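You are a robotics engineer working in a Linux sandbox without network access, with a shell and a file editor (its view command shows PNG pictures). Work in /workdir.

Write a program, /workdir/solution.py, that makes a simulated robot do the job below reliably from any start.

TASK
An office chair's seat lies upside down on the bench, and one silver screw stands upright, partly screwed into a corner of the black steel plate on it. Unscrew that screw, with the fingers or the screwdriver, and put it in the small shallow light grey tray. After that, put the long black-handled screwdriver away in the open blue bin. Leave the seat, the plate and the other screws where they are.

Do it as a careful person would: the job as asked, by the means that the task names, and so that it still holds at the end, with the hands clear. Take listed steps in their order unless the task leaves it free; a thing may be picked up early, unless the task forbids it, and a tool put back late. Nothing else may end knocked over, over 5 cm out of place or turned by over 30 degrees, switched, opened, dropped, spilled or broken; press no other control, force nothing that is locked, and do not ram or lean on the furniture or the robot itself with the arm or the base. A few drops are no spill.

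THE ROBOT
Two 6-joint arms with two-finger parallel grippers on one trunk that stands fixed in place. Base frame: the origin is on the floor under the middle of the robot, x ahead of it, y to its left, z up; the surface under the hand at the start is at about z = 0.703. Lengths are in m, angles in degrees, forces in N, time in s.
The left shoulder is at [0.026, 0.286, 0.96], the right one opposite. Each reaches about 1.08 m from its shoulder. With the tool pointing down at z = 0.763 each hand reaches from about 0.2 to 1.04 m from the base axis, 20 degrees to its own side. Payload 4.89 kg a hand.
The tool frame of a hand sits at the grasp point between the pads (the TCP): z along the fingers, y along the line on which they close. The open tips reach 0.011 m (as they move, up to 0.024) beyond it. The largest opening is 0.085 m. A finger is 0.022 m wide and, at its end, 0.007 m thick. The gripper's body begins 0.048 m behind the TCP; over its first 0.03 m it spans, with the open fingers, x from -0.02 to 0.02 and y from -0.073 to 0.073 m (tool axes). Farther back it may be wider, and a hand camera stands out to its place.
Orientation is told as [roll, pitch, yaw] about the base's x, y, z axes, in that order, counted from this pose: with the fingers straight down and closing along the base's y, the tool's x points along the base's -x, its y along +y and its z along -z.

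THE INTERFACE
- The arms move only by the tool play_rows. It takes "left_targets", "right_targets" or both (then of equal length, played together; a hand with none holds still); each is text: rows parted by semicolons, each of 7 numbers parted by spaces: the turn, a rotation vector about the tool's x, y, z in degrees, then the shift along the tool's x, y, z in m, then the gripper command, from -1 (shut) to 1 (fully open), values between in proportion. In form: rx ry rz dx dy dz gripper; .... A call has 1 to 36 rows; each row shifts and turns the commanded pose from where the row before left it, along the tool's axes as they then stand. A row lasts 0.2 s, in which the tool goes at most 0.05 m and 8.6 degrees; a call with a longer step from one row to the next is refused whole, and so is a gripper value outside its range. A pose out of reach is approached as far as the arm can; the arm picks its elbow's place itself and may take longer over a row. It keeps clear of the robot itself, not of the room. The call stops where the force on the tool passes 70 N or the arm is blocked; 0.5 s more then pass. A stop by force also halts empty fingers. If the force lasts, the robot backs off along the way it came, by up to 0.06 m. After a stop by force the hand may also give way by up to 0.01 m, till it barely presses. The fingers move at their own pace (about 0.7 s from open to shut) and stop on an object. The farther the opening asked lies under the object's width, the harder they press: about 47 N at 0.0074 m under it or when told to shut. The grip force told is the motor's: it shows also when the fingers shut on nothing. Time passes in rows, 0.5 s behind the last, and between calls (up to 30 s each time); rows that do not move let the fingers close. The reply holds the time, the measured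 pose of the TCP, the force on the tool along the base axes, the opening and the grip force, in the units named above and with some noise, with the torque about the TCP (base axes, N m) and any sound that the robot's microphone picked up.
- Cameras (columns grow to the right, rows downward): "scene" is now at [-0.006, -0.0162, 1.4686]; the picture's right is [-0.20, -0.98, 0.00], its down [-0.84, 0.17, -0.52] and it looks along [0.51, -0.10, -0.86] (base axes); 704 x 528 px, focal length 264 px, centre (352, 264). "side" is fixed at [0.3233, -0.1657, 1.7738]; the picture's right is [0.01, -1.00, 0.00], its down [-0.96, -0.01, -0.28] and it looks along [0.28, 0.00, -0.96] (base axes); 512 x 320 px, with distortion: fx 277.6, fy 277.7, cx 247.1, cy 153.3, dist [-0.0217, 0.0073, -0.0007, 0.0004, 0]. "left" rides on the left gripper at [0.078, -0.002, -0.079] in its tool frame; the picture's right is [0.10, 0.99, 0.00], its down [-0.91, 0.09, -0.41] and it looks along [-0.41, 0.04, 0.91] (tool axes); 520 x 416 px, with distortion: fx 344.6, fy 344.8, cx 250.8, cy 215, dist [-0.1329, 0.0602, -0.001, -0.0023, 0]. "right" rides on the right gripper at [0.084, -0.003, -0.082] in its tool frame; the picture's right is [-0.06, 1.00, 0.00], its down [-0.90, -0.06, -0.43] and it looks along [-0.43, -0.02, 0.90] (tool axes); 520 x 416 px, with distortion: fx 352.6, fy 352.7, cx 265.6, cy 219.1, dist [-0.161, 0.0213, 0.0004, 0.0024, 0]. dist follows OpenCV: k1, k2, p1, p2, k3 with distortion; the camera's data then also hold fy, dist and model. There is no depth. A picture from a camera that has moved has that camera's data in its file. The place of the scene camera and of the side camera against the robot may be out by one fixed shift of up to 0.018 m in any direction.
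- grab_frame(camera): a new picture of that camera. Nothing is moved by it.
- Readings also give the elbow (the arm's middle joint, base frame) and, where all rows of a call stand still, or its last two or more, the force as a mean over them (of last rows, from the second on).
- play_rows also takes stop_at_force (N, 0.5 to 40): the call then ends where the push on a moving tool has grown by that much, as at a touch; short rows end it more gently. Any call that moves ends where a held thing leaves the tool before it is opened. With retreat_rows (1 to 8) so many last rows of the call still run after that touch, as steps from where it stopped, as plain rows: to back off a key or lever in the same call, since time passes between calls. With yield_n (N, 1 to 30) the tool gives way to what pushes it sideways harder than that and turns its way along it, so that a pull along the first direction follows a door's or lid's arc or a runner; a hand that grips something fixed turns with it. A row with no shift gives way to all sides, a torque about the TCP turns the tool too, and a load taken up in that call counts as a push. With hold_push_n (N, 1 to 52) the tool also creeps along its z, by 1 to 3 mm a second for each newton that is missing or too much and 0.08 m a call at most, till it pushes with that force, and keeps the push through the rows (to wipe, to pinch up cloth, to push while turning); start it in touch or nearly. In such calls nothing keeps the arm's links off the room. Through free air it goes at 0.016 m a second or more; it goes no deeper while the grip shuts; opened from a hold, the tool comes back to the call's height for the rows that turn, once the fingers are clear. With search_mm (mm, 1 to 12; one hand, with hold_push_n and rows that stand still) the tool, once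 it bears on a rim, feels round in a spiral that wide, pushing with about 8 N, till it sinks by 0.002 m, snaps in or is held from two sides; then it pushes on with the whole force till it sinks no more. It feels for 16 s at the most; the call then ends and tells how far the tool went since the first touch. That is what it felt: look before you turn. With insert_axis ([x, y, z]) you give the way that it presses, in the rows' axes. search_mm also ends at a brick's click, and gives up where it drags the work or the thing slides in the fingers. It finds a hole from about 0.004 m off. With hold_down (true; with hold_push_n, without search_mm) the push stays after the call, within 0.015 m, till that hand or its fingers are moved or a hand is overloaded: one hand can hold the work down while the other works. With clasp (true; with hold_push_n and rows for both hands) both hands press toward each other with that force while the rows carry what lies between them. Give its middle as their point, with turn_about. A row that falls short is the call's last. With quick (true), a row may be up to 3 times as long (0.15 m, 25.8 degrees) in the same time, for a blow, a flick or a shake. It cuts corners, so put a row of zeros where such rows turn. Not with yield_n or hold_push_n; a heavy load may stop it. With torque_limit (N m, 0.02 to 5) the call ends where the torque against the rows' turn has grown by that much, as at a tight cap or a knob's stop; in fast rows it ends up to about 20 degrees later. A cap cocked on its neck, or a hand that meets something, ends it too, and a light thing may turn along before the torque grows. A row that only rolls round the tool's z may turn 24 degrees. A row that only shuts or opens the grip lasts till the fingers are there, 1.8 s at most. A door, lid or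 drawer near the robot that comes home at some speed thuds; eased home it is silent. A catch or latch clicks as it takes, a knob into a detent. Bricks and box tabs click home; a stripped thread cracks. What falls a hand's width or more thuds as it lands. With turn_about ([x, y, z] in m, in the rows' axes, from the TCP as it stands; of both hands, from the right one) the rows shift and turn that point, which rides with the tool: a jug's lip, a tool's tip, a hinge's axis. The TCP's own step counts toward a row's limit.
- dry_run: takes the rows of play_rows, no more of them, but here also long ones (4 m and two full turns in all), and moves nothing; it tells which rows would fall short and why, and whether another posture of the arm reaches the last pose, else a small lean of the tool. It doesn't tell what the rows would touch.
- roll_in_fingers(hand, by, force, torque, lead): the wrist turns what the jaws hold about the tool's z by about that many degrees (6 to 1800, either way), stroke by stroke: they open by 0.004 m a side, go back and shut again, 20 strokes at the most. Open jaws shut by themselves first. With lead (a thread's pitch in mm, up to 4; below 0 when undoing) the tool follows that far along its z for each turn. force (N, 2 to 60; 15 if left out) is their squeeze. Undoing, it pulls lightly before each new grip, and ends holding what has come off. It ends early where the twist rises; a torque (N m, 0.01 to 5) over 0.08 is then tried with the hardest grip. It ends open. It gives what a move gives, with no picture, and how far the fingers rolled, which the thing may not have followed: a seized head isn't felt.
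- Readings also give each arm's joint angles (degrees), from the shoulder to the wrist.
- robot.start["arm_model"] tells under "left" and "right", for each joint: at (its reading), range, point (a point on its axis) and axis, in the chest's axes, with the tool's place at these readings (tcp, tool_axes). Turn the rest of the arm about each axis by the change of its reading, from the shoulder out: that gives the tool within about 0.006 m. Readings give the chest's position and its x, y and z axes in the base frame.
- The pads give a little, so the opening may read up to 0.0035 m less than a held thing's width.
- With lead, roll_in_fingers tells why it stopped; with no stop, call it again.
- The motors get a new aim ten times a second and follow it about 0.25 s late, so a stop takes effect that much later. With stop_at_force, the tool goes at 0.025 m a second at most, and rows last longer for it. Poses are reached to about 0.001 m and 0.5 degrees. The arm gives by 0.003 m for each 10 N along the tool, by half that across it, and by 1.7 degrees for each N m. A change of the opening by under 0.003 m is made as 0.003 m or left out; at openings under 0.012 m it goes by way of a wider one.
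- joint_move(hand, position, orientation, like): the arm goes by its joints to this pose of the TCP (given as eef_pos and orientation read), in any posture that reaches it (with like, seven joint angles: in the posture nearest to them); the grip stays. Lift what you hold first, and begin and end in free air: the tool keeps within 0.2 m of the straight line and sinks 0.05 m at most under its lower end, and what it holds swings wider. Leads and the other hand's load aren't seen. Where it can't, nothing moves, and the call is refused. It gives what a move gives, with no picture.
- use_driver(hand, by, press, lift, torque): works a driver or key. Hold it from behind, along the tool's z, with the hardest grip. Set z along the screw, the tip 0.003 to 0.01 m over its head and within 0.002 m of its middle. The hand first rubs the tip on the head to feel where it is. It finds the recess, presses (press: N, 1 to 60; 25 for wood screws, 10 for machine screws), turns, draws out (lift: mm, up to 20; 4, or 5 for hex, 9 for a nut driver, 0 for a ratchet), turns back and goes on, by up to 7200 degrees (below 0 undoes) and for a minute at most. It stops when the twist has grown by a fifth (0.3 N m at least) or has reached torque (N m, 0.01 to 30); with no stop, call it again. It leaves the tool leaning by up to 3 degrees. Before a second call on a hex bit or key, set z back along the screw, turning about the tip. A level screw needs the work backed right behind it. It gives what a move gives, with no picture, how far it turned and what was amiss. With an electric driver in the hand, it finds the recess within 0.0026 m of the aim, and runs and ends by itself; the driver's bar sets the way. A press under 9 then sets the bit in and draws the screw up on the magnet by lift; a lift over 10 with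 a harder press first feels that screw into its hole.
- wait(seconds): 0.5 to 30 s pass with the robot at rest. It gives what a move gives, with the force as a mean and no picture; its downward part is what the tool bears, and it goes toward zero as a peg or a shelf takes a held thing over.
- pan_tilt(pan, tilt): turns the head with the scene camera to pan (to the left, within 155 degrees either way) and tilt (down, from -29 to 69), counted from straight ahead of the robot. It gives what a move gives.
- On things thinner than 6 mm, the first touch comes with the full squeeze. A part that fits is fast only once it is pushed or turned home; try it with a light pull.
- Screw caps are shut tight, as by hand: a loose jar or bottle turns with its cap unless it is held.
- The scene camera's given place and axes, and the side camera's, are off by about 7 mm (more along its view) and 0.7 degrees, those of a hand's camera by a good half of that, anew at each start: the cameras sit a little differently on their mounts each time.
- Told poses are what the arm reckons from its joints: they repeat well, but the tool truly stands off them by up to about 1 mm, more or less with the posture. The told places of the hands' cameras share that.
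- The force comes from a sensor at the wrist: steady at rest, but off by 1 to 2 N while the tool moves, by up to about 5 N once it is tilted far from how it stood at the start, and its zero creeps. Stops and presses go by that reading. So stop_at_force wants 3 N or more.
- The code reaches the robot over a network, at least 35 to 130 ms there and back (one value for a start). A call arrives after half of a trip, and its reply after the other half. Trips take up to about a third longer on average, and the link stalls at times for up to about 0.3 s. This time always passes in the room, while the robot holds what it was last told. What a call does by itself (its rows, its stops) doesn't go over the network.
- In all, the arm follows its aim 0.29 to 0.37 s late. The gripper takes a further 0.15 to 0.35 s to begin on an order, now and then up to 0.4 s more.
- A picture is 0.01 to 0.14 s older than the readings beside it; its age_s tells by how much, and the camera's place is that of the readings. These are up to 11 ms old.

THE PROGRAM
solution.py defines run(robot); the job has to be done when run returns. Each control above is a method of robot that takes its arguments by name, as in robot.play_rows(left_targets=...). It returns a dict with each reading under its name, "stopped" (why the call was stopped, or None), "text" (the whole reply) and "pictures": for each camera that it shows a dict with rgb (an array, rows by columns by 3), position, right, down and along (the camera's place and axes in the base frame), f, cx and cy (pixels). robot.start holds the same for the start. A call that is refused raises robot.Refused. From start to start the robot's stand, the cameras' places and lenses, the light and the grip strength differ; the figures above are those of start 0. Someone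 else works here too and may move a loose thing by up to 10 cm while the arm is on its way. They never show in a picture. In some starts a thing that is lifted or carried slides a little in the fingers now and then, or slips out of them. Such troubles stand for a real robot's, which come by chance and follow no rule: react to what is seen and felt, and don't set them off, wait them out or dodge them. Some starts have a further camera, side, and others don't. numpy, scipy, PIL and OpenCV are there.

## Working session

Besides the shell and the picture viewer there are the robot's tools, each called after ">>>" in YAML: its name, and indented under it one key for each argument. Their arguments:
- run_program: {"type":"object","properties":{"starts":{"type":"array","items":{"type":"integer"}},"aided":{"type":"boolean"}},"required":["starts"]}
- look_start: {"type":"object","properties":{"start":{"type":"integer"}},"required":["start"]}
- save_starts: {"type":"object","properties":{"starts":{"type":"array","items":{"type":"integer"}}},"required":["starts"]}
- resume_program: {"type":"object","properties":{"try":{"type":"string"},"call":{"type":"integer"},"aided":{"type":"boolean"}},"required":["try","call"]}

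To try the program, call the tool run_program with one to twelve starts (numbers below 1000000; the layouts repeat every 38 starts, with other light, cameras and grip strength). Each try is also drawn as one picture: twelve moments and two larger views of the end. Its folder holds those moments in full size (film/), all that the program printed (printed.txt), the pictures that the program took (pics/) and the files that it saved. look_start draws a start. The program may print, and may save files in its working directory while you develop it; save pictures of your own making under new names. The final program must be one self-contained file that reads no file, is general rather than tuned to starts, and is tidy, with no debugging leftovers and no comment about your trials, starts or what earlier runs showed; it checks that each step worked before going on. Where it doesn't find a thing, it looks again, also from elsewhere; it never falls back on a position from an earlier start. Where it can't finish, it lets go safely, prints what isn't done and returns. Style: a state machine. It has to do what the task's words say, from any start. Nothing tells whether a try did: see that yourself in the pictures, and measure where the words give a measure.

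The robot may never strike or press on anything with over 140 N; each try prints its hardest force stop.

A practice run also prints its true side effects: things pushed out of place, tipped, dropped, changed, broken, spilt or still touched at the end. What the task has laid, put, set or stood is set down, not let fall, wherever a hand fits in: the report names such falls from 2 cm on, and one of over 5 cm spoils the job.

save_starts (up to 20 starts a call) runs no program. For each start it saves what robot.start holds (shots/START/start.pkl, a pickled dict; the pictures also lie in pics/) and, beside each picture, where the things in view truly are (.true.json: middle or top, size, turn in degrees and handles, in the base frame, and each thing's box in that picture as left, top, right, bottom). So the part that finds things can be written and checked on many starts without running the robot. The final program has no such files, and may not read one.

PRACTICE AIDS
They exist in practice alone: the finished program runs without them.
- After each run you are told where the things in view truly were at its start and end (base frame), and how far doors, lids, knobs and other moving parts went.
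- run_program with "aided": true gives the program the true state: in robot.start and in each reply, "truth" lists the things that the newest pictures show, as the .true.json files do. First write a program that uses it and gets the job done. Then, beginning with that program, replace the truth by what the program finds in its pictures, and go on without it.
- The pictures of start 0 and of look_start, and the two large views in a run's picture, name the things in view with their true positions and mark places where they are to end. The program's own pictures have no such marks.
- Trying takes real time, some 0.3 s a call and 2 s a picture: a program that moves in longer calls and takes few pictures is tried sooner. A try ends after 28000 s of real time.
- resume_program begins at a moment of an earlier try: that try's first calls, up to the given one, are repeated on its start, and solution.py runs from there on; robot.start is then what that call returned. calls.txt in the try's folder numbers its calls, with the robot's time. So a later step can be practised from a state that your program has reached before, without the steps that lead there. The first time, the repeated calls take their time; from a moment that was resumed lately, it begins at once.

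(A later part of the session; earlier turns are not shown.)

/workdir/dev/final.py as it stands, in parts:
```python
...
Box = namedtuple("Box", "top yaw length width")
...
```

>>> run_program:
  starts: [190,191,192,193,194,195,196,197,198,199,200,201]

```text
start 190: the program ran to its end; ended at 262 s after 145 calls; force stops 0; side effects: none; picture: runs/018_start190/film.png
truly, at the start (base frame, m): long cross-head screwdriver middle [0.888, 0.012, 0.791], turned 175.0 degrees; blue parts bin middle [0.452, -0.129, 0.762], turned -87.0 degrees; mobile phone middle [0.576, 0.22, 0.707], turned 8.0 degrees; castor wheel middle [0.631, -0.414, 0.745], turned to -0.0 degrees (shut 0.0, open 360.0); chair castor middle [0.64, -0.395, 0.727], turned -33.0 degrees; machine screw middle [0.676, -0.255, 0.712], turned -18.0 degrees; machine screw middle [0.685, -0.202, 0.712], turned -136.0 degrees; machine screw middle [0.713, -0.258, 0.712], turned -16.0 degrees; screw tray middle [0.701, -0.23, 0.714], turned -77.0 degrees; machine screw middle [0.717, -0.209, 0.712], turned 19.0 degrees; castor wheel middle [0.737, -0.418, 0.745], turned to -0.0 degrees (shut 0.0, open 360.0); castor wheel middle [0.63, -0.416, 0.712], turned to 0.1 degrees (shut 0.0, open 360.0); tilt tension knob middle [0.924, 0.145, 0.862], turned to 0.0 degrees (shut 0.0, open 720.0); chair castor middle [0.732, -0.397, 0.727], turned 7.0 degrees
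truly, at the end (base frame, m): long cross-head screwdriver middle [0.453, -0.126, 0.72], turned -149.0 degrees; blue parts bin middle [0.452, -0.129, 0.762], turned -87.0 degrees; machine screw middle [0.685, -0.202, 0.712], turned -136.0 degrees; machine screw middle [0.676, -0.255, 0.712], turned -19.0 degrees; machine screw middle [0.695, -0.24, 0.712], turned -113.0 degrees; screw tray middle [0.701, -0.23, 0.714], turned -77.0 degrees; machine screw middle [0.717, -0.209, 0.712], turned 19.0 degrees; castor wheel middle [0.631, -0.414, 0.745], turned to -0.0 degrees (shut 0.0, open 360.0); machine screw middle [0.713, -0.258, 0.712], turned -16.0 degrees; scrubbing brush middle [0.483, -0.657, 0.745], turned -132.0 degrees; chair castor middle [0.64, -0.395, 0.727], turned -33.0 degrees; castor wheel middle [0.63, -0.416, 0.712], turned to 0.1 degrees (shut 0.0, open 360.0); castor wheel middle [0.737, -0.418, 0.745], turned to -0.0 degrees (shut 0.0, open 360.0); chair castor middle [0.732, -0.397, 0.727], turned 7.0 degrees; sponge middle [0.598, -0.51, 0.719]
truly, parts that move: castor wheel turns from 0 (shut) to 360 (open) degrees: -0 at the start, -0 to -0 on the way, -0 at the end; castor wheel turns from 0 (shut) to 360 (open) degrees: -0 at the start, -0 to -0 on the way, -0 at the end; castor wheel turns from 0 (shut) to 360 (open) degrees: 0.1 at the start, 0.1 to 0.1 on the way, 0.1 at the end; tilt tension knob turns from 0 (shut) to 720 (open) degrees: 0 at the start, 0 to 0 on the way, 0 at the end; gas lift outer tube slides from 0 (shut) to 100 (open) mm: -0 at the start, -0 to -0 on the way, -0 at the end; tilt housing turns from 0 (shut) to 10 (open) degrees: -0 at the start, -0 to -0 on the way, -0 at the end; seat height lever turns from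 0 (shut) to 9 (open) degrees: -0 at the start, -0 to -0 on the way, -0 at the end; castor wheel turns from 0 (shut) to 360 (open) degrees: 0.1 at the start, 0.1 to 0.1 on the way, 0.1 at the end
The job is done.

start 191: the program ran to its end; ended at 258 s after 138 calls; force stops 0; side effects: none; picture: runs/018_start191/film.png
truly, at the start (base frame, m): long cross-head screwdriver middle [0.848, 0.15, 0.792], turned -176.0 degrees; blue parts bin middle [0.443, -0.035, 0.765], turned -98.0 degrees; mobile phone middle [0.547, 0.29, 0.709], turned 32.0 degrees; machine screw middle [0.67, -0.154, 0.713], turned -17.0 degrees; castor wheel middle [0.64, -0.319, 0.746], turned to -0.0 degrees (shut 0.0, open 360.0); machine screw middle [0.677, -0.1, 0.713], turned -134.0 degrees; screw tray middle [0.695, -0.128, 0.715], turned -75.0 degrees; chair castor middle [0.647, -0.3, 0.729], turned -28.0 degrees; machine screw middle [0.707, -0.155, 0.713], turned -14.0 degrees; machine screw middle [0.71, -0.106, 0.713], turned 21.0 degrees; castor wheel middle [0.64, -0.321, 0.713], turned to 0.1 degrees (shut 0.0, open 360.0); tilt tension knob middle [0.879, 0.264, 0.863], turned to 0.0 degrees (shut 0.0, open 720.0); machine screw middle [0.848, 0.2, 0.79], turned -72.0 degrees; castor wheel middle [0.747, -0.313, 0.746], turned to -0.0 degrees (shut 0.0, open 360.0); sponge middle [0.551, -0.378, 0.721]; chair castor middle [0.739, -0.294, 0.729], turned 12.0 degrees
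truly, at the end (base frame, m): long cross-head screwdriver middle [0.444, -0.031, 0.721], turned -161.0 degrees; blue parts bin middle [0.443, -0.035, 0.765], turned -98.0 degrees; machine screw middle [0.677, -0.1, 0.713], turned -134.0 degrees; machine screw middle [0.67, -0.154, 0.713], turned -17.0 degrees; machine screw middle [0.693, -0.135, 0.713], turned -31.0 degrees; screw tray middle [0.695, -0.128, 0.715], turned -75.0 degrees; machine screw middle [0.71, -0.106, 0.713], turned 21.0 degrees; scrubbing brush middle [0.532, -0.56, 0.746], turned -61.0 degrees; castor wheel middle [0.64, -0.319, 0.746], turned to -0.0 degrees (shut 0.0, open 360.0); machine screw middle [0.707, -0.155, 0.713], turned -14.0 degrees; chair castor middle [0.647, -0.3, 0.729], turned -28.0 degrees; castor wheel middle [0.617, -0.785, 0.808], turned to 0.0 degrees (shut 0.0, open 360.0); castor wheel middle [0.64, -0.321, 0.713], turned to 0.1 degrees (shut 0.0, open 360.0); sponge middle [0.551, -0.378, 0.721]; chair castor middle [0.634, -0.781, 0.786], turned -88.0 degrees; castor wheel middle [0.65, -0.784, 0.808], turned to 0.0 degrees (shut 0.0, open 360.0)
truly, parts that move: castor wheel turns from 0 (shut) to 360 (open) degrees: -0 at the start, -0 to -0 on the way, -0 at the end; castor wheel turns from 0 (shut) to 360 (open) degrees: 0.1 at the start, 0.1 to 0.1 on the way, 0.1 at the end; tilt tension knob turns from 0 (shut) to 720 (open) degrees: 0 at the start, 0 to 0 on the way, 0 at the end; castor wheel turns from 0 (shut) to 360 (open) degrees: -0 at the start, -0 to -0 on the way, -0 at the end; castor wheel turns from 0 (shut) to 360 (open) degrees: 0 at the start, 0 to 0 on the way, 0 at the end; castor wheel turns from 0 (shut) to 360 (open) degrees: 0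 at the start, 0 to 0 on the way, 0 at the end; gas lift outer tube slides from 0 (shut) to 100 (open) mm: -0 at the start, -0 to -0 on the way, -0 at the end; tilt housing turns from 0 (shut) to 10 (open) degrees: -0 at the start, -0 to -0 on the way, -0 at the end
The job is done.

start 192: the program ran to its end; ended at 255 s after 138 calls; force stops 0; side effects: none; picture: runs/018_start192/film.png
truly, at the start (base frame, m): long cross-head screwdriver middle [0.852, 0.073, 0.789], turned 176.0 degrees; blue parts bin middle [0.44, -0.036, 0.765], turned -105.0 degrees; castor wheel middle [0.709, -0.37, 0.743], turned to -0.0 degrees (shut 0.0, open 360.0); castor wheel middle [0.603, -0.366, 0.743], turned to -0.0 degrees (shut 0.0, open 360.0); mobile phone middle [0.551, 0.204, 0.705], turned -17.0 degrees; chair castor middle [0.704, -0.35, 0.725], turned 7.0 degrees; chair castor middle [0.612, -0.347, 0.725], turned -33.0 degrees; machine screw middle [0.653, -0.186, 0.71], turned -29.0 degrees; machine screw middle [0.689, -0.196, 0.71], turned -27.0 degrees; castor wheel middle [0.867, -0.422, 0.804], turned to 0.0 degrees (shut 0.0, open 360.0); screw tray middle [0.682, -0.166, 0.712], turned -88.0 degrees; castor wheel middle [0.603, -0.368, 0.71], turned to 0.1 degrees (shut 0.0, open 360.0); castor wheel middle [0.711, -0.372, 0.71], turned to 0.1 degrees (shut 0.0, open 360.0); machine screw middle [0.671, -0.135, 0.71], turned -147.0 degrees; machine screw middle [0.702, -0.148, 0.71], turned 8.0 degrees; flat washer middle [0.763, -0.302, 0.702], turned -43.0 degrees
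truly, at the end (base frame, m): long cross-head screwdriver middle [0.448, -0.033, 0.718], turned -165.0 degrees; blue parts bin middle [0.44, -0.036, 0.765], turned -105.0 degrees; machine screw middle [0.653, -0.186, 0.71], turned -29.0 degrees; machine screw middle [0.671, -0.135, 0.71], turned -147.0 degrees; machine screw middle [0.677, -0.174, 0.71], turned -48.0 degrees; screw tray middle [0.682, -0.166, 0.712], turned -88.0 degrees; scrubbing brush middle [0.496, -0.67, 0.743], turned -94.0 degrees; machine screw middle [0.702, -0.148, 0.71], turned 8.0 degrees; machine screw middle [0.689, -0.196, 0.71], turned -27.0 degrees; castor wheel middle [0.537, -0.828, 0.804], turned to 0.0 degrees (shut 0.0, open 360.0); castor wheel middle [0.603, -0.366, 0.743], turned to -0.0 degrees (shut 0.0, open 360.0); chair castor middle [0.612, -0.347, 0.725], turned -33.0 degrees; castor wheel middle [0.57, -0.83, 0.804], turned to 0.0 degrees (shut 0.0, open 360.0); chair castor middle [0.554, -0.825, 0.783], turned -93.0 degrees; sponge middle [0.526, -0.453, 0.717]; castor wheel middle [0.603, -0.368, 0.71], turned to 0.1 degrees (shut 0.0, open 360.0)
truly, parts that move: castor wheel turns from 0 (shut) to 360 (open) degrees: -0 at the start, -0 to -0 on the way, -0 at the end; castor wheel turns from 0 (shut) to 360 (open) degrees: -0 at the start, -0 to -0 on the way, -0 at the end; castor wheel turns from 0 (shut) to 360 (open) degrees: 0 at the start, 0 to 0 on the way, 0 at the end; castor wheel turns from 0 (shut) to 360 (open) degrees: 0.1 at the start, 0.1 to 0.1 on the way, 0.1 at the end; castor wheel turns from 0 (shut) to 360 (open) degrees: 0.1 at the start, 0.1 to 0.1 on the way, 0.1 at the end; castor wheel turns from 0 (shut) to 360 (open) degrees: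 0 at the start, 0 to 0 on the way, 0 at the end; castor wheel turns from 0 (shut) to 360 (open) degrees: 0 at the start, 0 to 0 on the way, 0 at the end; tilt tension knob turns from 0 (shut) to 720 (open) degrees: 0 at the start, 0 to 0 on the way, 0 at the end
The job is done.

start 193: the program ran to its end; ended at 258 s after 138 calls; force stops 0; side effects: none; picture: runs/018_start193/film.png
truly, at the start (base frame, m): long cross-head screwdriver middle [0.924, 0.049, 0.779], turned -27.0 degrees; blue parts bin middle [0.488, -0.059, 0.756], turned -93.0 degrees; mobile phone middle [0.64, 0.248, 0.695], turned 51.0 degrees; castor wheel middle [0.665, -0.372, 0.732], turned to -0.0 degrees (shut 0.0, open 360.0); chair castor middle [0.675, -0.353, 0.715], turned -36.0 degrees; machine screw middle [0.723, -0.198, 0.699], turned -33.0 degrees; castor wheel middle [0.665, -0.373, 0.699], turned to 0.1 degrees (shut 0.0, open 360.0); machine screw middle [0.745, -0.149, 0.699], turned -150.0 degrees; machine screw middle [0.758, -0.21, 0.699], turned -30.0 degrees; screw tray middle [0.754, -0.18, 0.702], turned -92.0 degrees
truly, at the end (base frame, m): long cross-head screwdriver middle [0.483, -0.062, 0.707], turned -43.0 degrees; blue parts bin middle [0.488, -0.059, 0.756], turned -93.0 degrees; machine screw middle [0.723, -0.198, 0.699], turned -33.0 degrees; machine screw middle [0.74, -0.18, 0.699], turned 75.0 degrees; machine screw middle [0.745, -0.149, 0.699], turned -150.0 degrees; screw tray middle [0.754, -0.18, 0.702], turned -92.0 degrees; machine screw middle [0.758, -0.21, 0.699], turned -30.0 degrees; machine screw middle [0.774, -0.163, 0.699], turned 5.0 degrees; castor wheel middle [0.665, -0.372, 0.732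], turned to -0.0 degrees (shut 0.0, open 360.0); scrubbing brush middle [0.529, -0.664, 0.733], turned -104.0 degrees; chair castor middle [0.675, -0.353, 0.715], turned -36.0 degrees; castor wheel middle [0.665, -0.373, 0.699], turned to 0.1 degrees (shut 0.0, open 360.0); castor wheel middle [0.58, -0.83, 0.795], turned to -0.0 degrees (shut 0.0, open 360.0)
truly, parts that move: castor wheel turns from 0 (shut) to 360 (open) degrees: -0 at the start, -0 to -0 on the way, -0 at the end; castor wheel turns from 0 (shut) to 360 (open) degrees: 0.1 at the start, 0.1 to 0.1 on the way, 0.1 at the end; castor wheel turns from 0 (shut) to 360 (open) degrees: -0 at the start, -0 to -0 on the way, -0 at the end; gas lift outer tube slides from 0 (shut) to 100 (open) mm: -0 at the start, -0 to -0 on the way, -0 at the end; tilt tension knob turns from 0 (shut) to 720 (open) degrees: 0 at the start, 0 to 0 on the way, 0 at the end; tilt housing turns from 0 (shut) to 10 (open) degrees: -0 at the start, -0 to -0 on the way, -0 at the end; seat height lever turns from 0 (shut) to 9 (open) degrees: -0 at the start, -0 to -0 on the way, -0 at the end; castor wheel turns from 0 (shut) to 360 (open) degrees: -0 at the start, -0 to -0 on the way, -0 at the end
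The job is done.

start 194: the program ran to its end; ended at 254 s after 139 calls; force stops 0; side effects: none; picture: runs/018_start194/film.png
truly, at the start (base frame, m): long cross-head screwdriver middle [0.87, 0.226, 0.792], turned 1.0 degrees; blue parts bin middle [0.447, 0.033, 0.769], turned -102.0 degrees; gas lift outer tube middle [0.961, 0.378, 1.095], slid to -0.0 (shut 0.0, open 0.1); tilt tension knob middle [0.879, 0.345, 0.863], turned to 0.0 degrees (shut 0.0, open 720.0); gas lift middle [0.961, 0.378, 0.913], turned -84.0 degrees; machine screw middle [0.852, 0.279, 0.789], turned -68.0 degrees; mobile phone middle [0.529, 0.364, 0.709], turned 4.0 degrees; machine screw middle [0.883, 0.437, 0.784], turned 102.0 degrees; tilt housing middle [0.92, 0.361, 0.809], turned to -0.0 degrees (shut 0.0, open 10.0); castor wheel middle [0.679, -0.254, 0.746], turned to -0.0 degrees (shut 0.0, open 360.0); chair castor middle [0.685, -0.234, 0.728], turned -24.0 degrees; machine screw middle [0.709, -0.089, 0.713], turned -23.0 degrees
truly, at the end (base frame, m): long cross-head screwdriver middle [0.441, 0.024, 0.721], turned 89.0 degrees; blue parts bin middle [0.447, 0.033, 0.769], turned -102.0 degrees; machine screw middle [0.709, -0.089, 0.713], turned -23.0 degrees; scrubbing brush middle [0.569, -0.542, 0.746], turned -81.0 degrees; machine screw middle [0.722, -0.037, 0.713], turned -140.0 degrees; machine screw middle [0.731, -0.076, 0.713], turned -32.0 degrees; screw tray middle [0.736, -0.066, 0.715], turned -82.0 degrees; castor wheel middle [0.679, -0.254, 0.746], turned to -0.0 degrees (shut 0.0, open 360.0); chair castor middle [0.685, -0.234, 0.728], turned -24.0 degrees; machine screw middle [0.754, -0.046, 0.713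], turned 15.0 degrees; machine screw middle [0.746, -0.095, 0.713], turned -20.0 degrees; castor wheel middle [0.688, -0.72, 0.807], turned to 0.0 degrees (shut 0.0, open 360.0); castor wheel middle [0.679, -0.256, 0.713], turned to 0.1 degrees (shut 0.0, open 360.0)
truly, parts that move: gas lift outer tube slides from 0 (shut) to 100 (open) mm: -0 at the start, -0 to -0 on the way, -0 at the end; tilt tension knob turns from 0 (shut) to 720 (open) degrees: 0 at the start, 0 to 0 on the way, 0 at the end; tilt housing turns from 0 (shut) to 10 (open) degrees: -0 at the start, -0 to -0 on the way, -0 at the end; castor wheel turns from 0 (shut) to 360 (open) degrees: -0 at the start, -0 to -0 on the way, 0 at the end; seat height lever turns from 0 (shut) to 9 (open) degrees: -0 at the start, -0 to -0 on the way, -0 at the end; castor wheel turns from 0 (shut) to 360 (open) degrees: -0 at the start, -0 to -0 on the way, -0 at the end; castor wheel turns from 0 (shut) to 360 (open) degrees: -0 at the start, -0 to -0 on the way, -0 at the end; castor wheel turns from 0 (shut) to 360 (open) degrees: 0 at the start, 0 to 0 on the way, 0 at the end
The job is done.

start 195: the program ran to its end; ended at 265 s after 139 calls; force stops 0; side effects: none; picture: runs/018_start195/film.png
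truly, at the start (base frame, m): long cross-head screwdriver middle [0.848, 0.183, 0.78], turned -27.0 degrees; blue parts bin middle [0.445, 0.037, 0.754], turned -74.0 degrees; castor wheel middle [0.64, -0.275, 0.734], turned to -0.0 degrees (shut 0.0, open 360.0); gas lift outer tube middle [0.962, 0.336, 1.083], slid to -0.0 (shut 0.0, open 0.1); chair castor middle [0.647, -0.255, 0.716], turned -28.0 degrees; tilt tension knob middle [0.879, 0.309, 0.851], turned to 0.0 degrees (shut 0.0, open 720.0); castor wheel middle [0.64, -0.277, 0.701], turned to 0.1 degrees (shut 0.0, open 360.0); machine screw middle [0.68, -0.11, 0.701], turned -29.0 degrees; castor wheel middle [0.747, -0.269, 0.734], turned to -0.0 degrees (shut 0.0, open 360.0); machine screw middle [0.716, -0.12, 0.701], turned -26.0 degrees; chair castor middle [0.74, -0.249, 0.716], turned 12.0 degrees; machine screw middle [0.698, -0.059, 0.701], turned -146.0 degrees; screw tray middle [0.709, -0.09, 0.703], turned -88.0 degrees; sponge middle [0.539, -0.383, 0.708]; gas lift middle [0.962, 0.336, 0.901], turned -88.0 degrees; machine screw middle [0.847, 0.245, 0.777], turned -72.0 degrees
truly, at the end (base frame, m): long cross-head screwdriver middle [0.447, 0.037, 0.709], turned 44.0 degrees; blue parts bin middle [0.445, 0.037, 0.754], turned -74.0 degrees; machine screw middle [0.698, -0.059, 0.701], turned -146.0 degrees; machine screw middle [0.68, -0.11, 0.701], turned -29.0 degrees; machine screw middle [0.705, -0.096, 0.701], turned -37.0 degrees; screw tray middle [0.709, -0.09, 0.703], turned -88.0 degrees; machine screw middle [0.729, -0.072, 0.701], turned 9.0 degrees; scrubbing brush middle [0.511, -0.54, 0.734], turned -49.0 degrees; machine screw middle [0.716, -0.12,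 0.701], turned -26.0 degrees; castor wheel middle [0.618, -0.741, 0.795], turned to 0.0 degrees (shut 0.0, open 360.0); castor wheel middle [0.64, -0.275, 0.734], turned to -0.0 degrees (shut 0.0, open 360.0); chair castor middle [0.647, -0.255, 0.716], turned -28.0 degrees; castor wheel middle [0.651, -0.739, 0.795], turned to 0.0 degrees (shut 0.0, open 360.0); chair castor middle [0.635, -0.737, 0.774], turned -88.0 degrees; castor wheel middle [0.64, -0.277, 0.701], turned to 0.1 degrees (shut 0.0, open 360.0)
truly, parts that move: castor wheel turns from 0 (shut) to 360 (open) degrees: -0 at the start, -0 to -0 on the way, -0 at the end; gas lift outer tube slides from 0 (shut) to 100 (open) mm: -0 at the start, -0 to -0 on the way, -0 at the end; tilt tension knob turns from 0 (shut) to 720 (open) degrees: 0 at the start, 0 to 0 on the way, 0 at the end; castor wheel turns from 0 (shut) to 360 (open) degrees: 0.1 at the start, 0.1 to 0.1 on the way, 0.1 at the end; castor wheel turns from 0 (shut) to 360 (open) degrees: -0 at the start, -0 to -0 on the way, -0 at the end; castor wheel turns from 0 (shut) to 360 (open) degrees: 0 at the start, 0 to 0 on the way, 0 at the end; castor wheel turns from 0 (shut) to 360 (open) degrees: 0 at the start, 0 to 0 on the way, 0 at the end; tilt housing turns from 0 (shut) to 10 (open) degrees: -0 at the start, -0 to -0 on the way, -0 at the end
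The job is done.

start 196: the program ran to its end; ended at 277 s after 145 calls; force stops 0; side effects: none; picture: runs/018_start196/film.png
truly, at the start (base frame, m): long cross-head screwdriver middle [0.922, 0.097, 0.787], turned 170.0 degrees; blue parts bin middle [0.496, -0.024, 0.765], turned -114.0 degrees; mobile phone middle [0.646, 0.194, 0.703], turned 51.0 degrees
truly, at the end (base frame, m): long cross-head screwdriver middle [0.496, -0.021, 0.716], turned -176.0 degrees; blue parts bin middle [0.496, -0.024, 0.765], turned -114.0 degrees; scrubbing brush middle [0.504, -0.578, 0.741], turned -114.0 degrees; machine screw middle [0.731, -0.149, 0.708], turned -141.0 degrees; machine screw middle [0.717, -0.201, 0.708], turned -24.0 degrees; machine screw middle [0.736, -0.18, 0.708], turned -114.0 degrees; screw tray middle [0.744, -0.178, 0.71], turned -82.0 degrees; machine screw middle [0.762, -0.158, 0.708], turned 14.0 degrees; castor wheel middle [0.664, -0.352, 0.74], turned to -0.0 degrees (shut 0.0, open 360.0); machine screw middle [0.753, -0.207, 0.708], turned -21.0 degrees; chair castor middle [0.673, -0.333, 0.723], turned -35.0 degrees; castor wheel middle [0.586, -0.811, 0.802], turned to 0.0 degrees (shut 0.0, open 360.0); chair castor middle [0.603, -0.809, 0.78], turned -95.0 degrees; castor wheel middle [0.619, -0.814, 0.802], turned to 0.0 degrees (shut 0.0, open 360.0); castor wheel middle [0.664, -0.354, 0.707], turned to 0.1 degrees (shut 0.0, open 360.0)
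truly, parts that move: castor wheel turns from 0 (shut) to 360 (open) degrees: 0 at the start, 0 to 0 on the way, 0 at the end; castor wheel turns from 0 (shut) to 360 (open) degrees: 0 at the start, 0 to 0 on the way, 0 at the end; gas lift outer tube slides from 0 (shut) to 100 (open) mm: -0 at the start, -0 to -0 on the way, -0 at the end; tilt tension knob turns from 0 (shut) to 720 (open) degrees: 0 at the start, 0 to 0 on the way, 0 at the end; tilt housing turns from 0 (shut) to 10 (open) degrees: -0 at the start, -0 to -0 on the way, -0 at the end; seat height lever turns from 0 (shut) to 9 (open) degrees: -0 at the start, -0 to -0 on the way, -0 at the end; castor wheel turns from 0 (shut) to 360 (open) degrees: 0 at the start, 0 to 0 on the way, 0 at the end; castor wheel turns from 0 (shut) to 360 (open) degrees: -0 at the start, -0 to -0 on the way, -0 at the end
The job is done.

start 197: the program ran to its end; ended at 265 s after 139 calls; force stops 0; side effects: none; picture: runs/018_start197/film.png
truly, at the start (base frame, m): long cross-head screwdriver middle [0.875, 0.093, 0.786], turned 4.0 degrees; blue parts bin middle [0.463, -0.058, 0.765], turned -94.0 degrees; castor wheel middle [0.638, -0.345, 0.74], turned to -0.0 degrees (shut 0.0, open 360.0); chair castor middle [0.646, -0.325, 0.722], turned -32.0 degrees; castor wheel middle [0.638, -0.347, 0.707], turned to 0.1 degrees (shut 0.0, open 360.0); castor wheel middle [0.745, -0.346, 0.74], turned to -0.0 degrees (shut 0.0, open 360.0); machine screw middle [0.671, -0.17, 0.707], turned -43.0 degrees; sponge middle [0.531, -0.436, 0.714]; chair castor middle [0.739, -0.326, 0.722], turned 8.0 degrees; machine screw middle [0.704, -0.188, 0.707], turned -40.0 degrees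; screw tray middle [0.704, -0.157, 0.709], turned -101.0 degrees; machine screw middle [0.701, -0.125, 0.707], turned -160.0 degrees; castor wheel middle [0.746, -0.348, 0.707], turned to 0.1 degrees (shut 0.0, open 360.0); machine screw middle [0.727, -0.144, 0.707], turned -5.0 degrees; flat washer middle [0.765, -0.312, 0.699], turned -128.0 degrees; mobile phone middle [0.561, 0.247, 0.702], turned -9.0 degrees
truly, at the end (base frame, m): long cross-head screwdriver middle [0.457, -0.063, 0.715], turned 26.0 degrees; blue parts bin middle [0.463, -0.058, 0.765], turned -94.0 degrees; machine screw middle [0.671, -0.17, 0.707], turned -43.0 degrees; machine screw middle [0.701, -0.125, 0.707], turned -160.0 degrees; machine screw middle [0.701, -0.16, 0.707], turned -51.0 degrees; screw tray middle [0.704, -0.157, 0.709], turned -101.0 degrees; scrubbing brush middle [0.485, -0.613, 0.74], turned -143.0 degrees; machine screw middle [0.704, -0.188, 0.707], turned -40.0 degrees; castor wheel middle [0.638, -0.345, 0.74], turned to -0.0 degrees (shut 0.0, open 360.0); machine screw middle [0.727, -0.144, 0.707], turned -5.0 degrees; chair castor middle [0.646, -0.325, 0.722], turned -32.0 degrees; castor wheel middle [0.583, -0.807, 0.801], turned to 0.0 degrees (shut 0.0, open 360.0); castor wheel middle [0.638, -0.347, 0.707], turned to 0.1 degrees (shut 0.0, open 360.0); castor wheel middle [0.616, -0.808, 0.801], turned to 0.0 degrees (shut 0.0, open 360.0); chair castor middle [0.599, -0.804, 0.78], turned -92.0 degrees; sponge middle [0.531, -0.436, 0.714]
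truly, parts that move: castor wheel turns from 0 (shut) to 360 (open) degrees: -0 at the start, -0 to -0 on the way, -0 at the end; castor wheel turns from 0 (shut) to 360 (open) degrees: 0.1 at the start, 0.1 to 0.1 on the way, 0.1 at the end; castor wheel turns from 0 (shut) to 360 (open) degrees: -0 at the start, -0 to -0 on the way, -0 at the end; castor wheel turns from 0 (shut) to 360 (open) degrees: 0.1 at the start, 0.1 to 0.1 on the way, 0.1 at the end; castor wheel turns from 0 (shut) to 360 (open) degrees: 0 at the start, 0 to 0 on the way, 0 at the end; castor wheel turns from 0 (shut) to 360 (open) degrees: 0 at the start, 0 to 0 on the way, 0 at the end; gas lift outer tube slides from 0 (shut) to 100 (open) mm: -0 at the start, -0 to -0 on the way, -0 at the end; tilt tension knob turns from 0 (shut) to 720 (open) degrees: 0 at the start, 0 to 0 on the way, 0 at the end
The job is done.

start 198: the program ran to its end; ended at 268 s after 139 calls; force stops 0; side effects: none; picture: runs/018_start198/film.png
truly, at the start (base frame, m): long cross-head screwdriver middle [0.869, 0.031, 0.787], turned -30.0 degrees; blue parts bin middle [0.444, -0.056, 0.765], turned -91.0 degrees; mobile phone middle [0.562, 0.233, 0.703], turned -24.0 degrees; castor wheel middle [0.604, -0.373, 0.741], turned to -0.0 degrees (shut 0.0, open 360.0); chair castor middle [0.613, -0.354, 0.723], turned -35.0 degrees; castor wheel middle [0.71, -0.38, 0.741], turned to -0.0 degrees (shut 0.0, open 360.0); tilt tension knob middle [0.91, 0.178, 0.858], turned to 0.0 degrees (shut 0.0, open 720.0); chair castor middle [0.705, -0.359, 0.723], turned 5.0 degrees; castor wheel middle [0.603, -0.375, 0.708], turned to 0.1 degrees (shut 0.0, open 360.0)
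truly, at the end (base frame, m): long cross-head screwdriver middle [0.44, -0.06, 0.716], turned 27.0 degrees; blue parts bin middle [0.444, -0.056, 0.765], turned -91.0 degrees; machine screw middle [0.677, -0.172, 0.708], turned -145.0 degrees; scrubbing brush middle [0.467, -0.619, 0.741], turned -46.0 degrees; machine screw middle [0.66, -0.223, 0.708], turned -28.0 degrees; machine screw middle [0.682, -0.2, 0.708], turned -112.0 degrees; screw tray middle [0.689, -0.202, 0.71], turned -87.0 degrees; machine screw middle [0.708, -0.184, 0.708], turned 10.0 degrees; machine screw middle [0.696, -0.232, 0.708], turned -25.0 degrees; castor wheel middle [0.604, -0.373, 0.741], turned to -0.0 degrees (shut 0.0, open 360.0); chair castor middle [0.613, -0.354, 0.723], turned -35.0 degrees; castor wheel middle [0.526, -0.833, 0.802], turned to 0.0 degrees (shut 0.0, open 360.0); castor wheel middle [0.559, -0.835, 0.802], turned to 0.0 degrees (shut 0.0, open 360.0); chair castor middle [0.543, -0.831, 0.781], turned -95.0 degrees; sponge middle [0.496, -0.449, 0.715]; castor wheel middle [0.603, -0.375, 0.708], turned to 0.1 degrees (shut 0.0, open 360.0)
truly, parts that move: castor wheel turns from 0 (shut) to 360 (open) degrees: -0 at the start, -0 to -0 on the way, -0 at the end; castor wheel turns from 0 (shut) to 360 (open) degrees: -0 at the start, -0 to -0 on the way, -0 at the end; tilt tension knob turns from 0 (shut) to 720 (open) degrees: 0 at the start, 0 to 0 on the way, 0 at the end; castor wheel turns from 0 (shut) to 360 (open) degrees: 0.1 at the start, 0.1 to 0.1 on the way, 0.1 at the end; castor wheel turns from 0 (shut) to 360 (open) degrees: 0 at the start, 0 to 0 on the way, 0 at the end; castor wheel turns from 0 (shut) to 360 (open) degrees: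 0 at the start, 0 to 0 on the way, 0 at the end; gas lift outer tube slides from 0 (shut) to 100 (open) mm: -0 at the start, -0 to -0 on the way, -0 at the end; tilt housing turns from 0 (shut) to 10 (open) degrees: -0 at the start, -0 to -0 on the way, -0 at the end
The job is done.

start 199: the program ran to its end; ended at 274 s after 145 calls; force stops 0; side effects: none; picture: runs/018_start199/film.png
truly, at the start (base frame, m): long cross-head screwdriver middle [0.946, 0.056, 0.797], turned 175.0 degrees; blue parts bin middle [0.499, -0.086, 0.773], turned -79.0 degrees; castor wheel middle [0.684, -0.382, 0.75], turned to -0.0 degrees (shut 0.0, open 360.0); chair castor middle [0.693, -0.363, 0.733], turned -35.0 degrees; machine screw middle [0.731, -0.223, 0.717], turned -29.0 degrees; castor wheel middle [0.79, -0.39, 0.75], turned to -0.0 degrees (shut 0.0, open 360.0); castor wheel middle [0.683, -0.384, 0.717], turned to 0.1 degrees (shut 0.0, open 360.0); machine screw middle [0.767, -0.233, 0.717], turned -26.0 degrees; chair castor middle [0.785, -0.369, 0.733], turned 5.0 degrees; screw tray middle [0.761, -0.203, 0.72], turned -88.0 degrees; machine screw middle [0.75, -0.172, 0.717], turned -146.0 degrees; sponge middle [0.592, -0.449, 0.725]; machine screw middle [0.78, -0.185, 0.717], turned 9.0 degrees; castor wheel middle [0.791, -0.391, 0.717], turned to 0.1 degrees (shut 0.0, open 360.0); flat washer middle [0.803, -0.34, 0.709], turned -122.0 degrees; flat washer middle [0.827, -0.377, 0.709], turned -38.0 degrees
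truly, at the end (base frame, m): long cross-head screwdriver middle [0.499, -0.079, 0.726], turned -140.0 degrees; blue parts bin middle [0.499, -0.086, 0.773], turned -79.0 degrees; machine screw middle [0.732, -0.223, 0.717], turned -29.0 degrees; machine screw middle [0.75, -0.172, 0.717], turned -146.0 degrees; machine screw middle [0.748, -0.206, 0.717], turned -142.0 degrees; screw tray middle [0.761, -0.203, 0.72], turned -88.0 degrees; scrubbing brush middle [0.548, -0.61, 0.751], turned -129.0 degrees; machine screw middle [0.781, -0.185, 0.717], turned 9.0 degrees; machine screw middle [0.768, -0.233, 0.717], turned -26.0 degrees; castor wheel middle [0.684, -0.382, 0.75], turned to -0.0 degrees (shut 0.0, open 360.0); chair castor middle [0.693, -0.363, 0.733], turned -35.0 degrees; castor wheel middle [0.683, -0.384, 0.717], turned to 0.1 degrees (shut 0.0, open 360.0); castor wheel middle [0.601, -0.84, 0.812], turned to 0.0 degrees (shut 0.0, open 360.0)
truly, parts that move: castor wheel turns from 0 (shut) to 360 (open) degrees: -0 at the start, -0 to -0 on the way, -0 at the end; castor wheel turns from 0 (shut) to 360 (open) degrees: -0 at the start, -0 to -0 on the way, -0 at the end; castor wheel turns from 0 (shut) to 360 (open) degrees: 0.1 at the start, 0.1 to 0.1 on the way, 0.1 at the end; castor wheel turns from 0 (shut) to 360 (open) degrees: 0.1 at the start, 0.1 to 0.1 on the way, 0.1 at the end; castor wheel turns from 0 (shut) to 360 (open) degrees: 0 at the start, 0 to 0 on the way, 0 at the end; gas lift outer tube slides from 0 (shut) to 100 (open) mm: -0 at the start, -0 to -0 on the way, -0 at the end; tilt tension knob turns from 0 (shut) to 720 (open) degrees: 0 at the start, 0 to 0 on the way, 0 at the end; tilt housing turns from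 0 (shut) to 10 (open) degrees: -0 at the start, -0 to -0 on the way, -0 at the end
The job is done.

start 200: the program ran to its end; ended at 268 s after 138 calls; force stops 0; side effects: none; picture: runs/018_start200/film.png
truly, at the start (base frame, m): long cross-head screwdriver middle [0.876, 0.148, 0.78], turned -155.0 degrees; blue parts bin middle [0.453, -0.047, 0.75], turned -104.0 degrees; castor wheel middle [0.649, -0.308, 0.733], turned to -0.0 degrees (shut 0.0, open 360.0); chair castor middle [0.656, -0.289, 0.716], turned -28.0 degrees; castor wheel middle [0.756, -0.302, 0.733], turned to -0.0 degrees (shut 0.0, open 360.0); chair castor middle [0.749, -0.283, 0.716], turned 12.0 degrees; castor wheel middle [0.649, -0.31, 0.7], turned to 0.1 degrees (shut 0.0, open 360.0); castor wheel middle [0.757, -0.304, 0.7], turned to 0.1 degrees (shut 0.0, open 360.0); sponge middle [0.551, -0.383, 0.708]; machine screw middle [0.673, -0.144, 0.701], turned -18.0 degrees; castor wheel middle [0.918, -0.339, 0.795], turned to 0.0 degrees (shut 0.0, open 360.0); machine screw middle [0.71, -0.147, 0.701], turned -16.0 degrees; flat washer middle [0.785, -0.273, 0.692], turned -87.0 degrees; screw tray middle [0.698, -0.119, 0.703], turned -77.0 degrees; mobile phone middle [0.546, 0.264, 0.696], turned -19.0 degrees; machine screw middle [0.682, -0.091, 0.701], turned -136.0 degrees
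truly, at the end (base frame, m): long cross-head screwdriver middle [0.455, -0.048, 0.708], turned -166.0 degrees; blue parts bin middle [0.453, -0.047, 0.75], turned -104.0 degrees; machine screw middle [0.673, -0.144, 0.701], turned -18.0 degrees; machine screw middle [0.682, -0.091, 0.701], turned -136.0 degrees; machine screw middle [0.692, -0.126, 0.701], turned -28.0 degrees; castor wheel middle [0.649, -0.308, 0.733], turned to -0.0 degrees (shut 0.0, open 360.0); screw tray middle [0.698, -0.119, 0.703], turned -77.0 degrees; chair castor middle [0.656, -0.289, 0.716], turned -28.0 degrees; machine screw middle [0.71, -0.147, 0.701], turned -16.0 degrees; machine screw middle [0.714, -0.098, 0.701], turned 19.0 degrees; castor wheel middle [0.649, -0.31, 0.7], turned to 0.1 degrees (shut 0.0, open 360.0); scrubbing brush middle [0.558, -0.592, 0.734], turned -93.0 degrees; sponge middle [0.551, -0.383, 0.708]; castor wheel middle [0.628, -0.774, 0.795], turned to 0.0 degrees (shut 0.0, open 360.0); castor wheel middle [0.756, -0.302, 0.733], turned to -0.0 degrees (shut 0.0, open 360.0); chair castor middle [0.749, -0.283, 0.716], turned 12.0 degrees
truly, parts that move: castor wheel turns from 0 (shut) to 360 (open) degrees: -0 at the start, -0 to -0 on the way, -0 at the end; castor wheel turns from 0 (shut) to 360 (open) degrees: -0 at the start, -0 to -0 on the way, -0 at the end; castor wheel turns from 0 (shut) to 360 (open) degrees: 0.1 at the start, 0.1 to 0.1 on the way, 0.1 at the end; castor wheel turns from 0 (shut) to 360 (open) degrees: 0.1 at the start, 0.1 to 0.1 on the way, 0.1 at the end; castor wheel turns from 0 (shut) to 360 (open) degrees: 0 at the start, 0 to 0 on the way, 0 at the end; castor wheel turns from 0 (shut) to 360 (open) degrees: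 0 at the start, 0 to 0 on the way, 0 at the end; tilt tension knob turns from 0 (shut) to 720 (open) degrees: 0 at the start, 0 to 0 on the way, 0 at the end; castor wheel turns from 0 (shut) to 360 (open) degrees: 0 at the start, 0 to 0 on the way, 0 at the end
The job is done.

start 201: the program ran to its end; ended at 264 s after 138 calls; force stops 0; side effects: none; picture: runs/018_start201/film.png
truly, at the start (base frame, m): long cross-head screwdriver middle [0.901, 0.195, 0.796], turned -170.0 degrees; blue parts bin middle [0.458, -0.006, 0.769], turned -106.0 degrees; mobile phone middle [0.599, 0.311, 0.712], turned 14.0 degrees; castor wheel middle [0.676, -0.264, 0.75], turned to -0.0 degrees (shut 0.0, open 360.0); chair castor middle [0.683, -0.244, 0.732], turned -27.0 degrees; sponge middle [0.606, -0.335, 0.724]; castor wheel middle [0.676, -0.266, 0.717], turned to 0.1 degrees (shut 0.0, open 360.0); machine screw middle [0.709, -0.102, 0.717], turned -8.0 degrees; machine screw middle [0.708, -0.048, 0.717], turned -125.0 degrees; tilt tension knob middle [0.906, 0.323, 0.867], turned to 0.0 degrees (shut 0.0, open 720.0); castor wheel middle [0.783, -0.256, 0.75], turned to -0.0 degrees (shut 0.0, open 360.0); screw tray middle [0.729, -0.072, 0.719], turned -67.0 degrees; machine screw middle [0.746, -0.098, 0.717], turned -5.0 degrees; machine screw middle [0.875, 0.259, 0.793], turned -71.0 degrees; chair castor middle [0.775, -0.237, 0.732], turned 13.0 degrees; machine screw middle [0.741, -0.049, 0.717], turned 30.0 degrees
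truly, at the end (base frame, m): long cross-head screwdriver middle [0.458, 0.0, 0.724], turned -98.0 degrees; blue parts bin middle [0.458, -0.006, 0.769], turned -106.0 degrees; machine screw middle [0.708, -0.048, 0.717], turned -125.0 degrees; machine screw middle [0.709, -0.102, 0.717], turned -8.0 degrees; castor wheel middle [0.676, -0.264, 0.75], turned to -0.0 degrees (shut 0.0, open 360.0); machine screw middle [0.727, -0.084, 0.717], turned -18.0 degrees; chair castor middle [0.683, -0.244, 0.732], turned -27.0 degrees; scrubbing brush middle [0.548, -0.513, 0.75], turned -81.0 degrees; screw tray middle [0.729, -0.073, 0.719], turned -67.0 degrees; machine screw middle [0.741, -0.049, 0.717], turned 30.0 degrees; machine screw middle [0.746, -0.098, 0.717], turned -5.0 degrees; castor wheel middle [0.662, -0.73, 0.811], turned to 0.0 degrees (shut 0.0, open 360.0); castor wheel middle [0.676, -0.266, 0.717], turned to 0.1 degrees (shut 0.0, open 360.0); sponge middle [0.606, -0.335, 0.724]; chair castor middle [0.678, -0.726, 0.79], turned -87.0 degrees; castor wheel middle [0.695, -0.728, 0.811], turned to 0.0 degrees (shut 0.0, open 360.0)
truly, parts that move: castor wheel turns from 0 (shut) to 360 (open) degrees: -0 at the start, -0 to -0 on the way, -0 at the end; castor wheel turns from 0 (shut) to 360 (open) degrees: 0.1 at the start, 0.1 to 0.1 on the way, 0.1 at the end; tilt tension knob turns from 0 (shut) to 720 (open) degrees: 0 at the start, 0 to 0 on the way, 0 at the end; castor wheel turns from 0 (shut) to 360 (open) degrees: -0 at the start, -0 to -0 on the way, -0 at the end; castor wheel turns from 0 (shut) to 360 (open) degrees: 0 at the start, 0 to 0 on the way, 0 at the end; castor wheel turns from 0 (shut) to 360 (open) degrees: 0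 at the start, 0 to 0 on the way, 0 at the end; gas lift outer tube slides from 0 (shut) to 100 (open) mm: -0 at the start, -0 to -0 on the way, -0 at the end; tilt housing turns from 0 (shut) to 10 (open) degrees: -0 at the start, -0 to -0 on the way, -0 at the end
The job is done.
```

```bash
cd /workdir/dev && cat > mg.py <<'E'
import glob,re,sys,numpy as np
for f in sorted(glob.glob(f'/workdir/runs/{sys.argv[1]}_*/out.txt')):
    s=open(f).read();g=lambda p:re.findall(p,s)
    print(f.split('/')[-2][9:],'found',[x[:4] for x in re.findall(r'\(\((\d\.\d+)\)',g(r'found (.*?)Box')[0])],'head',g(r'head \[.*?\] (\S{4})'),'n',len(g('turned')),'lay',g(r'laying (\S+)'),'touch',g(r'\] touch (\S+)'),'new',g(r'new (\d+ \d+ \d+)'),'bin',g(r'bin Box.* (\S{4})\S*\n'),'srch',g(r'search \[\(\((\S{4})'),'drv',g(r'\] driver (\S{4})'),'t',g(r'(?:first|second) touch (\S+)'),'in',g(r'in bin (\S+)'),g('HEARD.*|HIND|SLIP'))
E
python mg.py 018 | tr -d "'[]"; grep -h "hover" ../runs/018_start19[0-5]/out.txt | cut -c1-90
```

```text
190 found 1.86, 1.22 head 0.82 n 11 lay 0.0199 touch 0.0010 new 245 1324 1043 bin 1.00 srch 0.38 drv 0.46 t -0.0009 in 0.0033 
191 found 2.05, 1.31 head 0.83 n 10 lay 0.0209 touch -0.0020 new 248 1253 1046 bin 1.00 srch 0.39 drv 0.46 t -0.0014 in 0.0033 
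192 found 1.94, 1.22 head 0.88 n 10 lay 0.0208 touch -0.0023 new 251 1304 1085 bin 1.00 srch 0.37 drv 0.43 t -0.0005 in 0.0029 
193 found 1.94, 1.28 head 0.79 n 10 lay 0.0212 touch -0.0020 new 218 1297 1086 bin 1.00 srch 0.36 drv 0.43 t -0.0004 in 0.0031 
194 found 2.03, 1.04 head 0.84 n 10 lay 0.0220 touch 0.0003 new 200 967 786 bin 1.00 srch 0.42 drv 0.47 t 0.0003 in 0.0031 
195 found 2.10, 1.18 head 0.83 n 10 lay 0.0220 touch -0.0010 new 217 1059 859 bin 1.00 srch 0.34 drv 0.45 t 0.0007 in 0.0030 
196 found 1.84, 1.16 head 0.86 n 11 lay 0.0244 touch -0.0006 new 197 1107 656 bin 1.00 srch 0.36 drv 0.45 t -0.0012 in 0.0028 
197 found 1.94, 1.10 head 0.91 n 10 lay 0.0220 touch -0.0005 new 249 1090 806 bin 0.98 srch 0.44 drv 0.47 t 0.0005 in 0.0032 
198 found 1.99, 1.15 head 0.86 n 10 lay 0.0205 touch 0.0010 new 201 1292 1052 bin 1.00 srch 0.37 drv 0.47 t 0.0022 in 0.0030 
199 found 1.68, 1.15 head 0.84 n 11 lay 0.0211 touch 0.0006 new 201 1225 1030 bin 1.00 srch 0.32 drv 0.42 t -0.0008 in 0.0032 
200 found 2.18, 1.19 head 0.89 n 10 lay 0.0210 touch -0.0027 new 262 1233 1036 bin 1.00 srch 0.34 drv 0.43 t -0.0025 in 0.0031 
201 found 2.06, 0.98 head 0.89 n 10 lay 0.0207 touch -0.0013 new 261 1286 1046 bin 1.00 srch 0.37 drv 0.50 t -0.0017 in 0.0030 
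[102 179s] hover [ 0.0006  0.0002 -0.0008] 1.0000
[127 219s] hover 0.5328 [0.001  0.0004 0.    ] 0.0000
[133 233s] hover [ 0.     -0.0001 -0.    ] -0.0075 0.9677
[96 173s] hover [ 0.001  -0.0005 -0.0015] 1.0000
[120 215s] hover 0.5749 [0.0052 0.0009 0.    ] 0.0000
[126 230s] hover [-0.0004  0.0003 -0.    ] 0.1259 1.0000
[96 171s] hover [ 0.0013 -0.0013 -0.0022] 1.0000
[120 213s] hover 0.5522 [0.004  0.0002 0.    ] -0.5000
[126 226s] hover [-0.0005  0.0001 -0.    ] 0.1334 1.0000
[96 174s] hover [-0.0001  0.0003 -0.0016] 1.0000
[120 215s] hover 0.4139 [0.0022 0.     0.    ] 0.5000
[126 229s] hover [-0.0005 -0.0002 -0.    ] -0.0537 1.0000
[96 170s] hover [ 0.0013  0.001  -0.0006] 1.0000
[121 212s] hover 0.4590 [0.001 0.001 0.   ] 0.5000
[127 226s] hover [ 0.      0.0004 -0.    ] 0.0358 1.0000
[96 178s] hover [ 0.0006 -0.0007  0.    ] 1.0000
[121 222s] hover 0.4145 [ 0.0051 -0.0025  0.    ] -0.5000
[127 236s] hover [ 0.0002 -0.0004 -0.    ] 0.1980 1.0000
```

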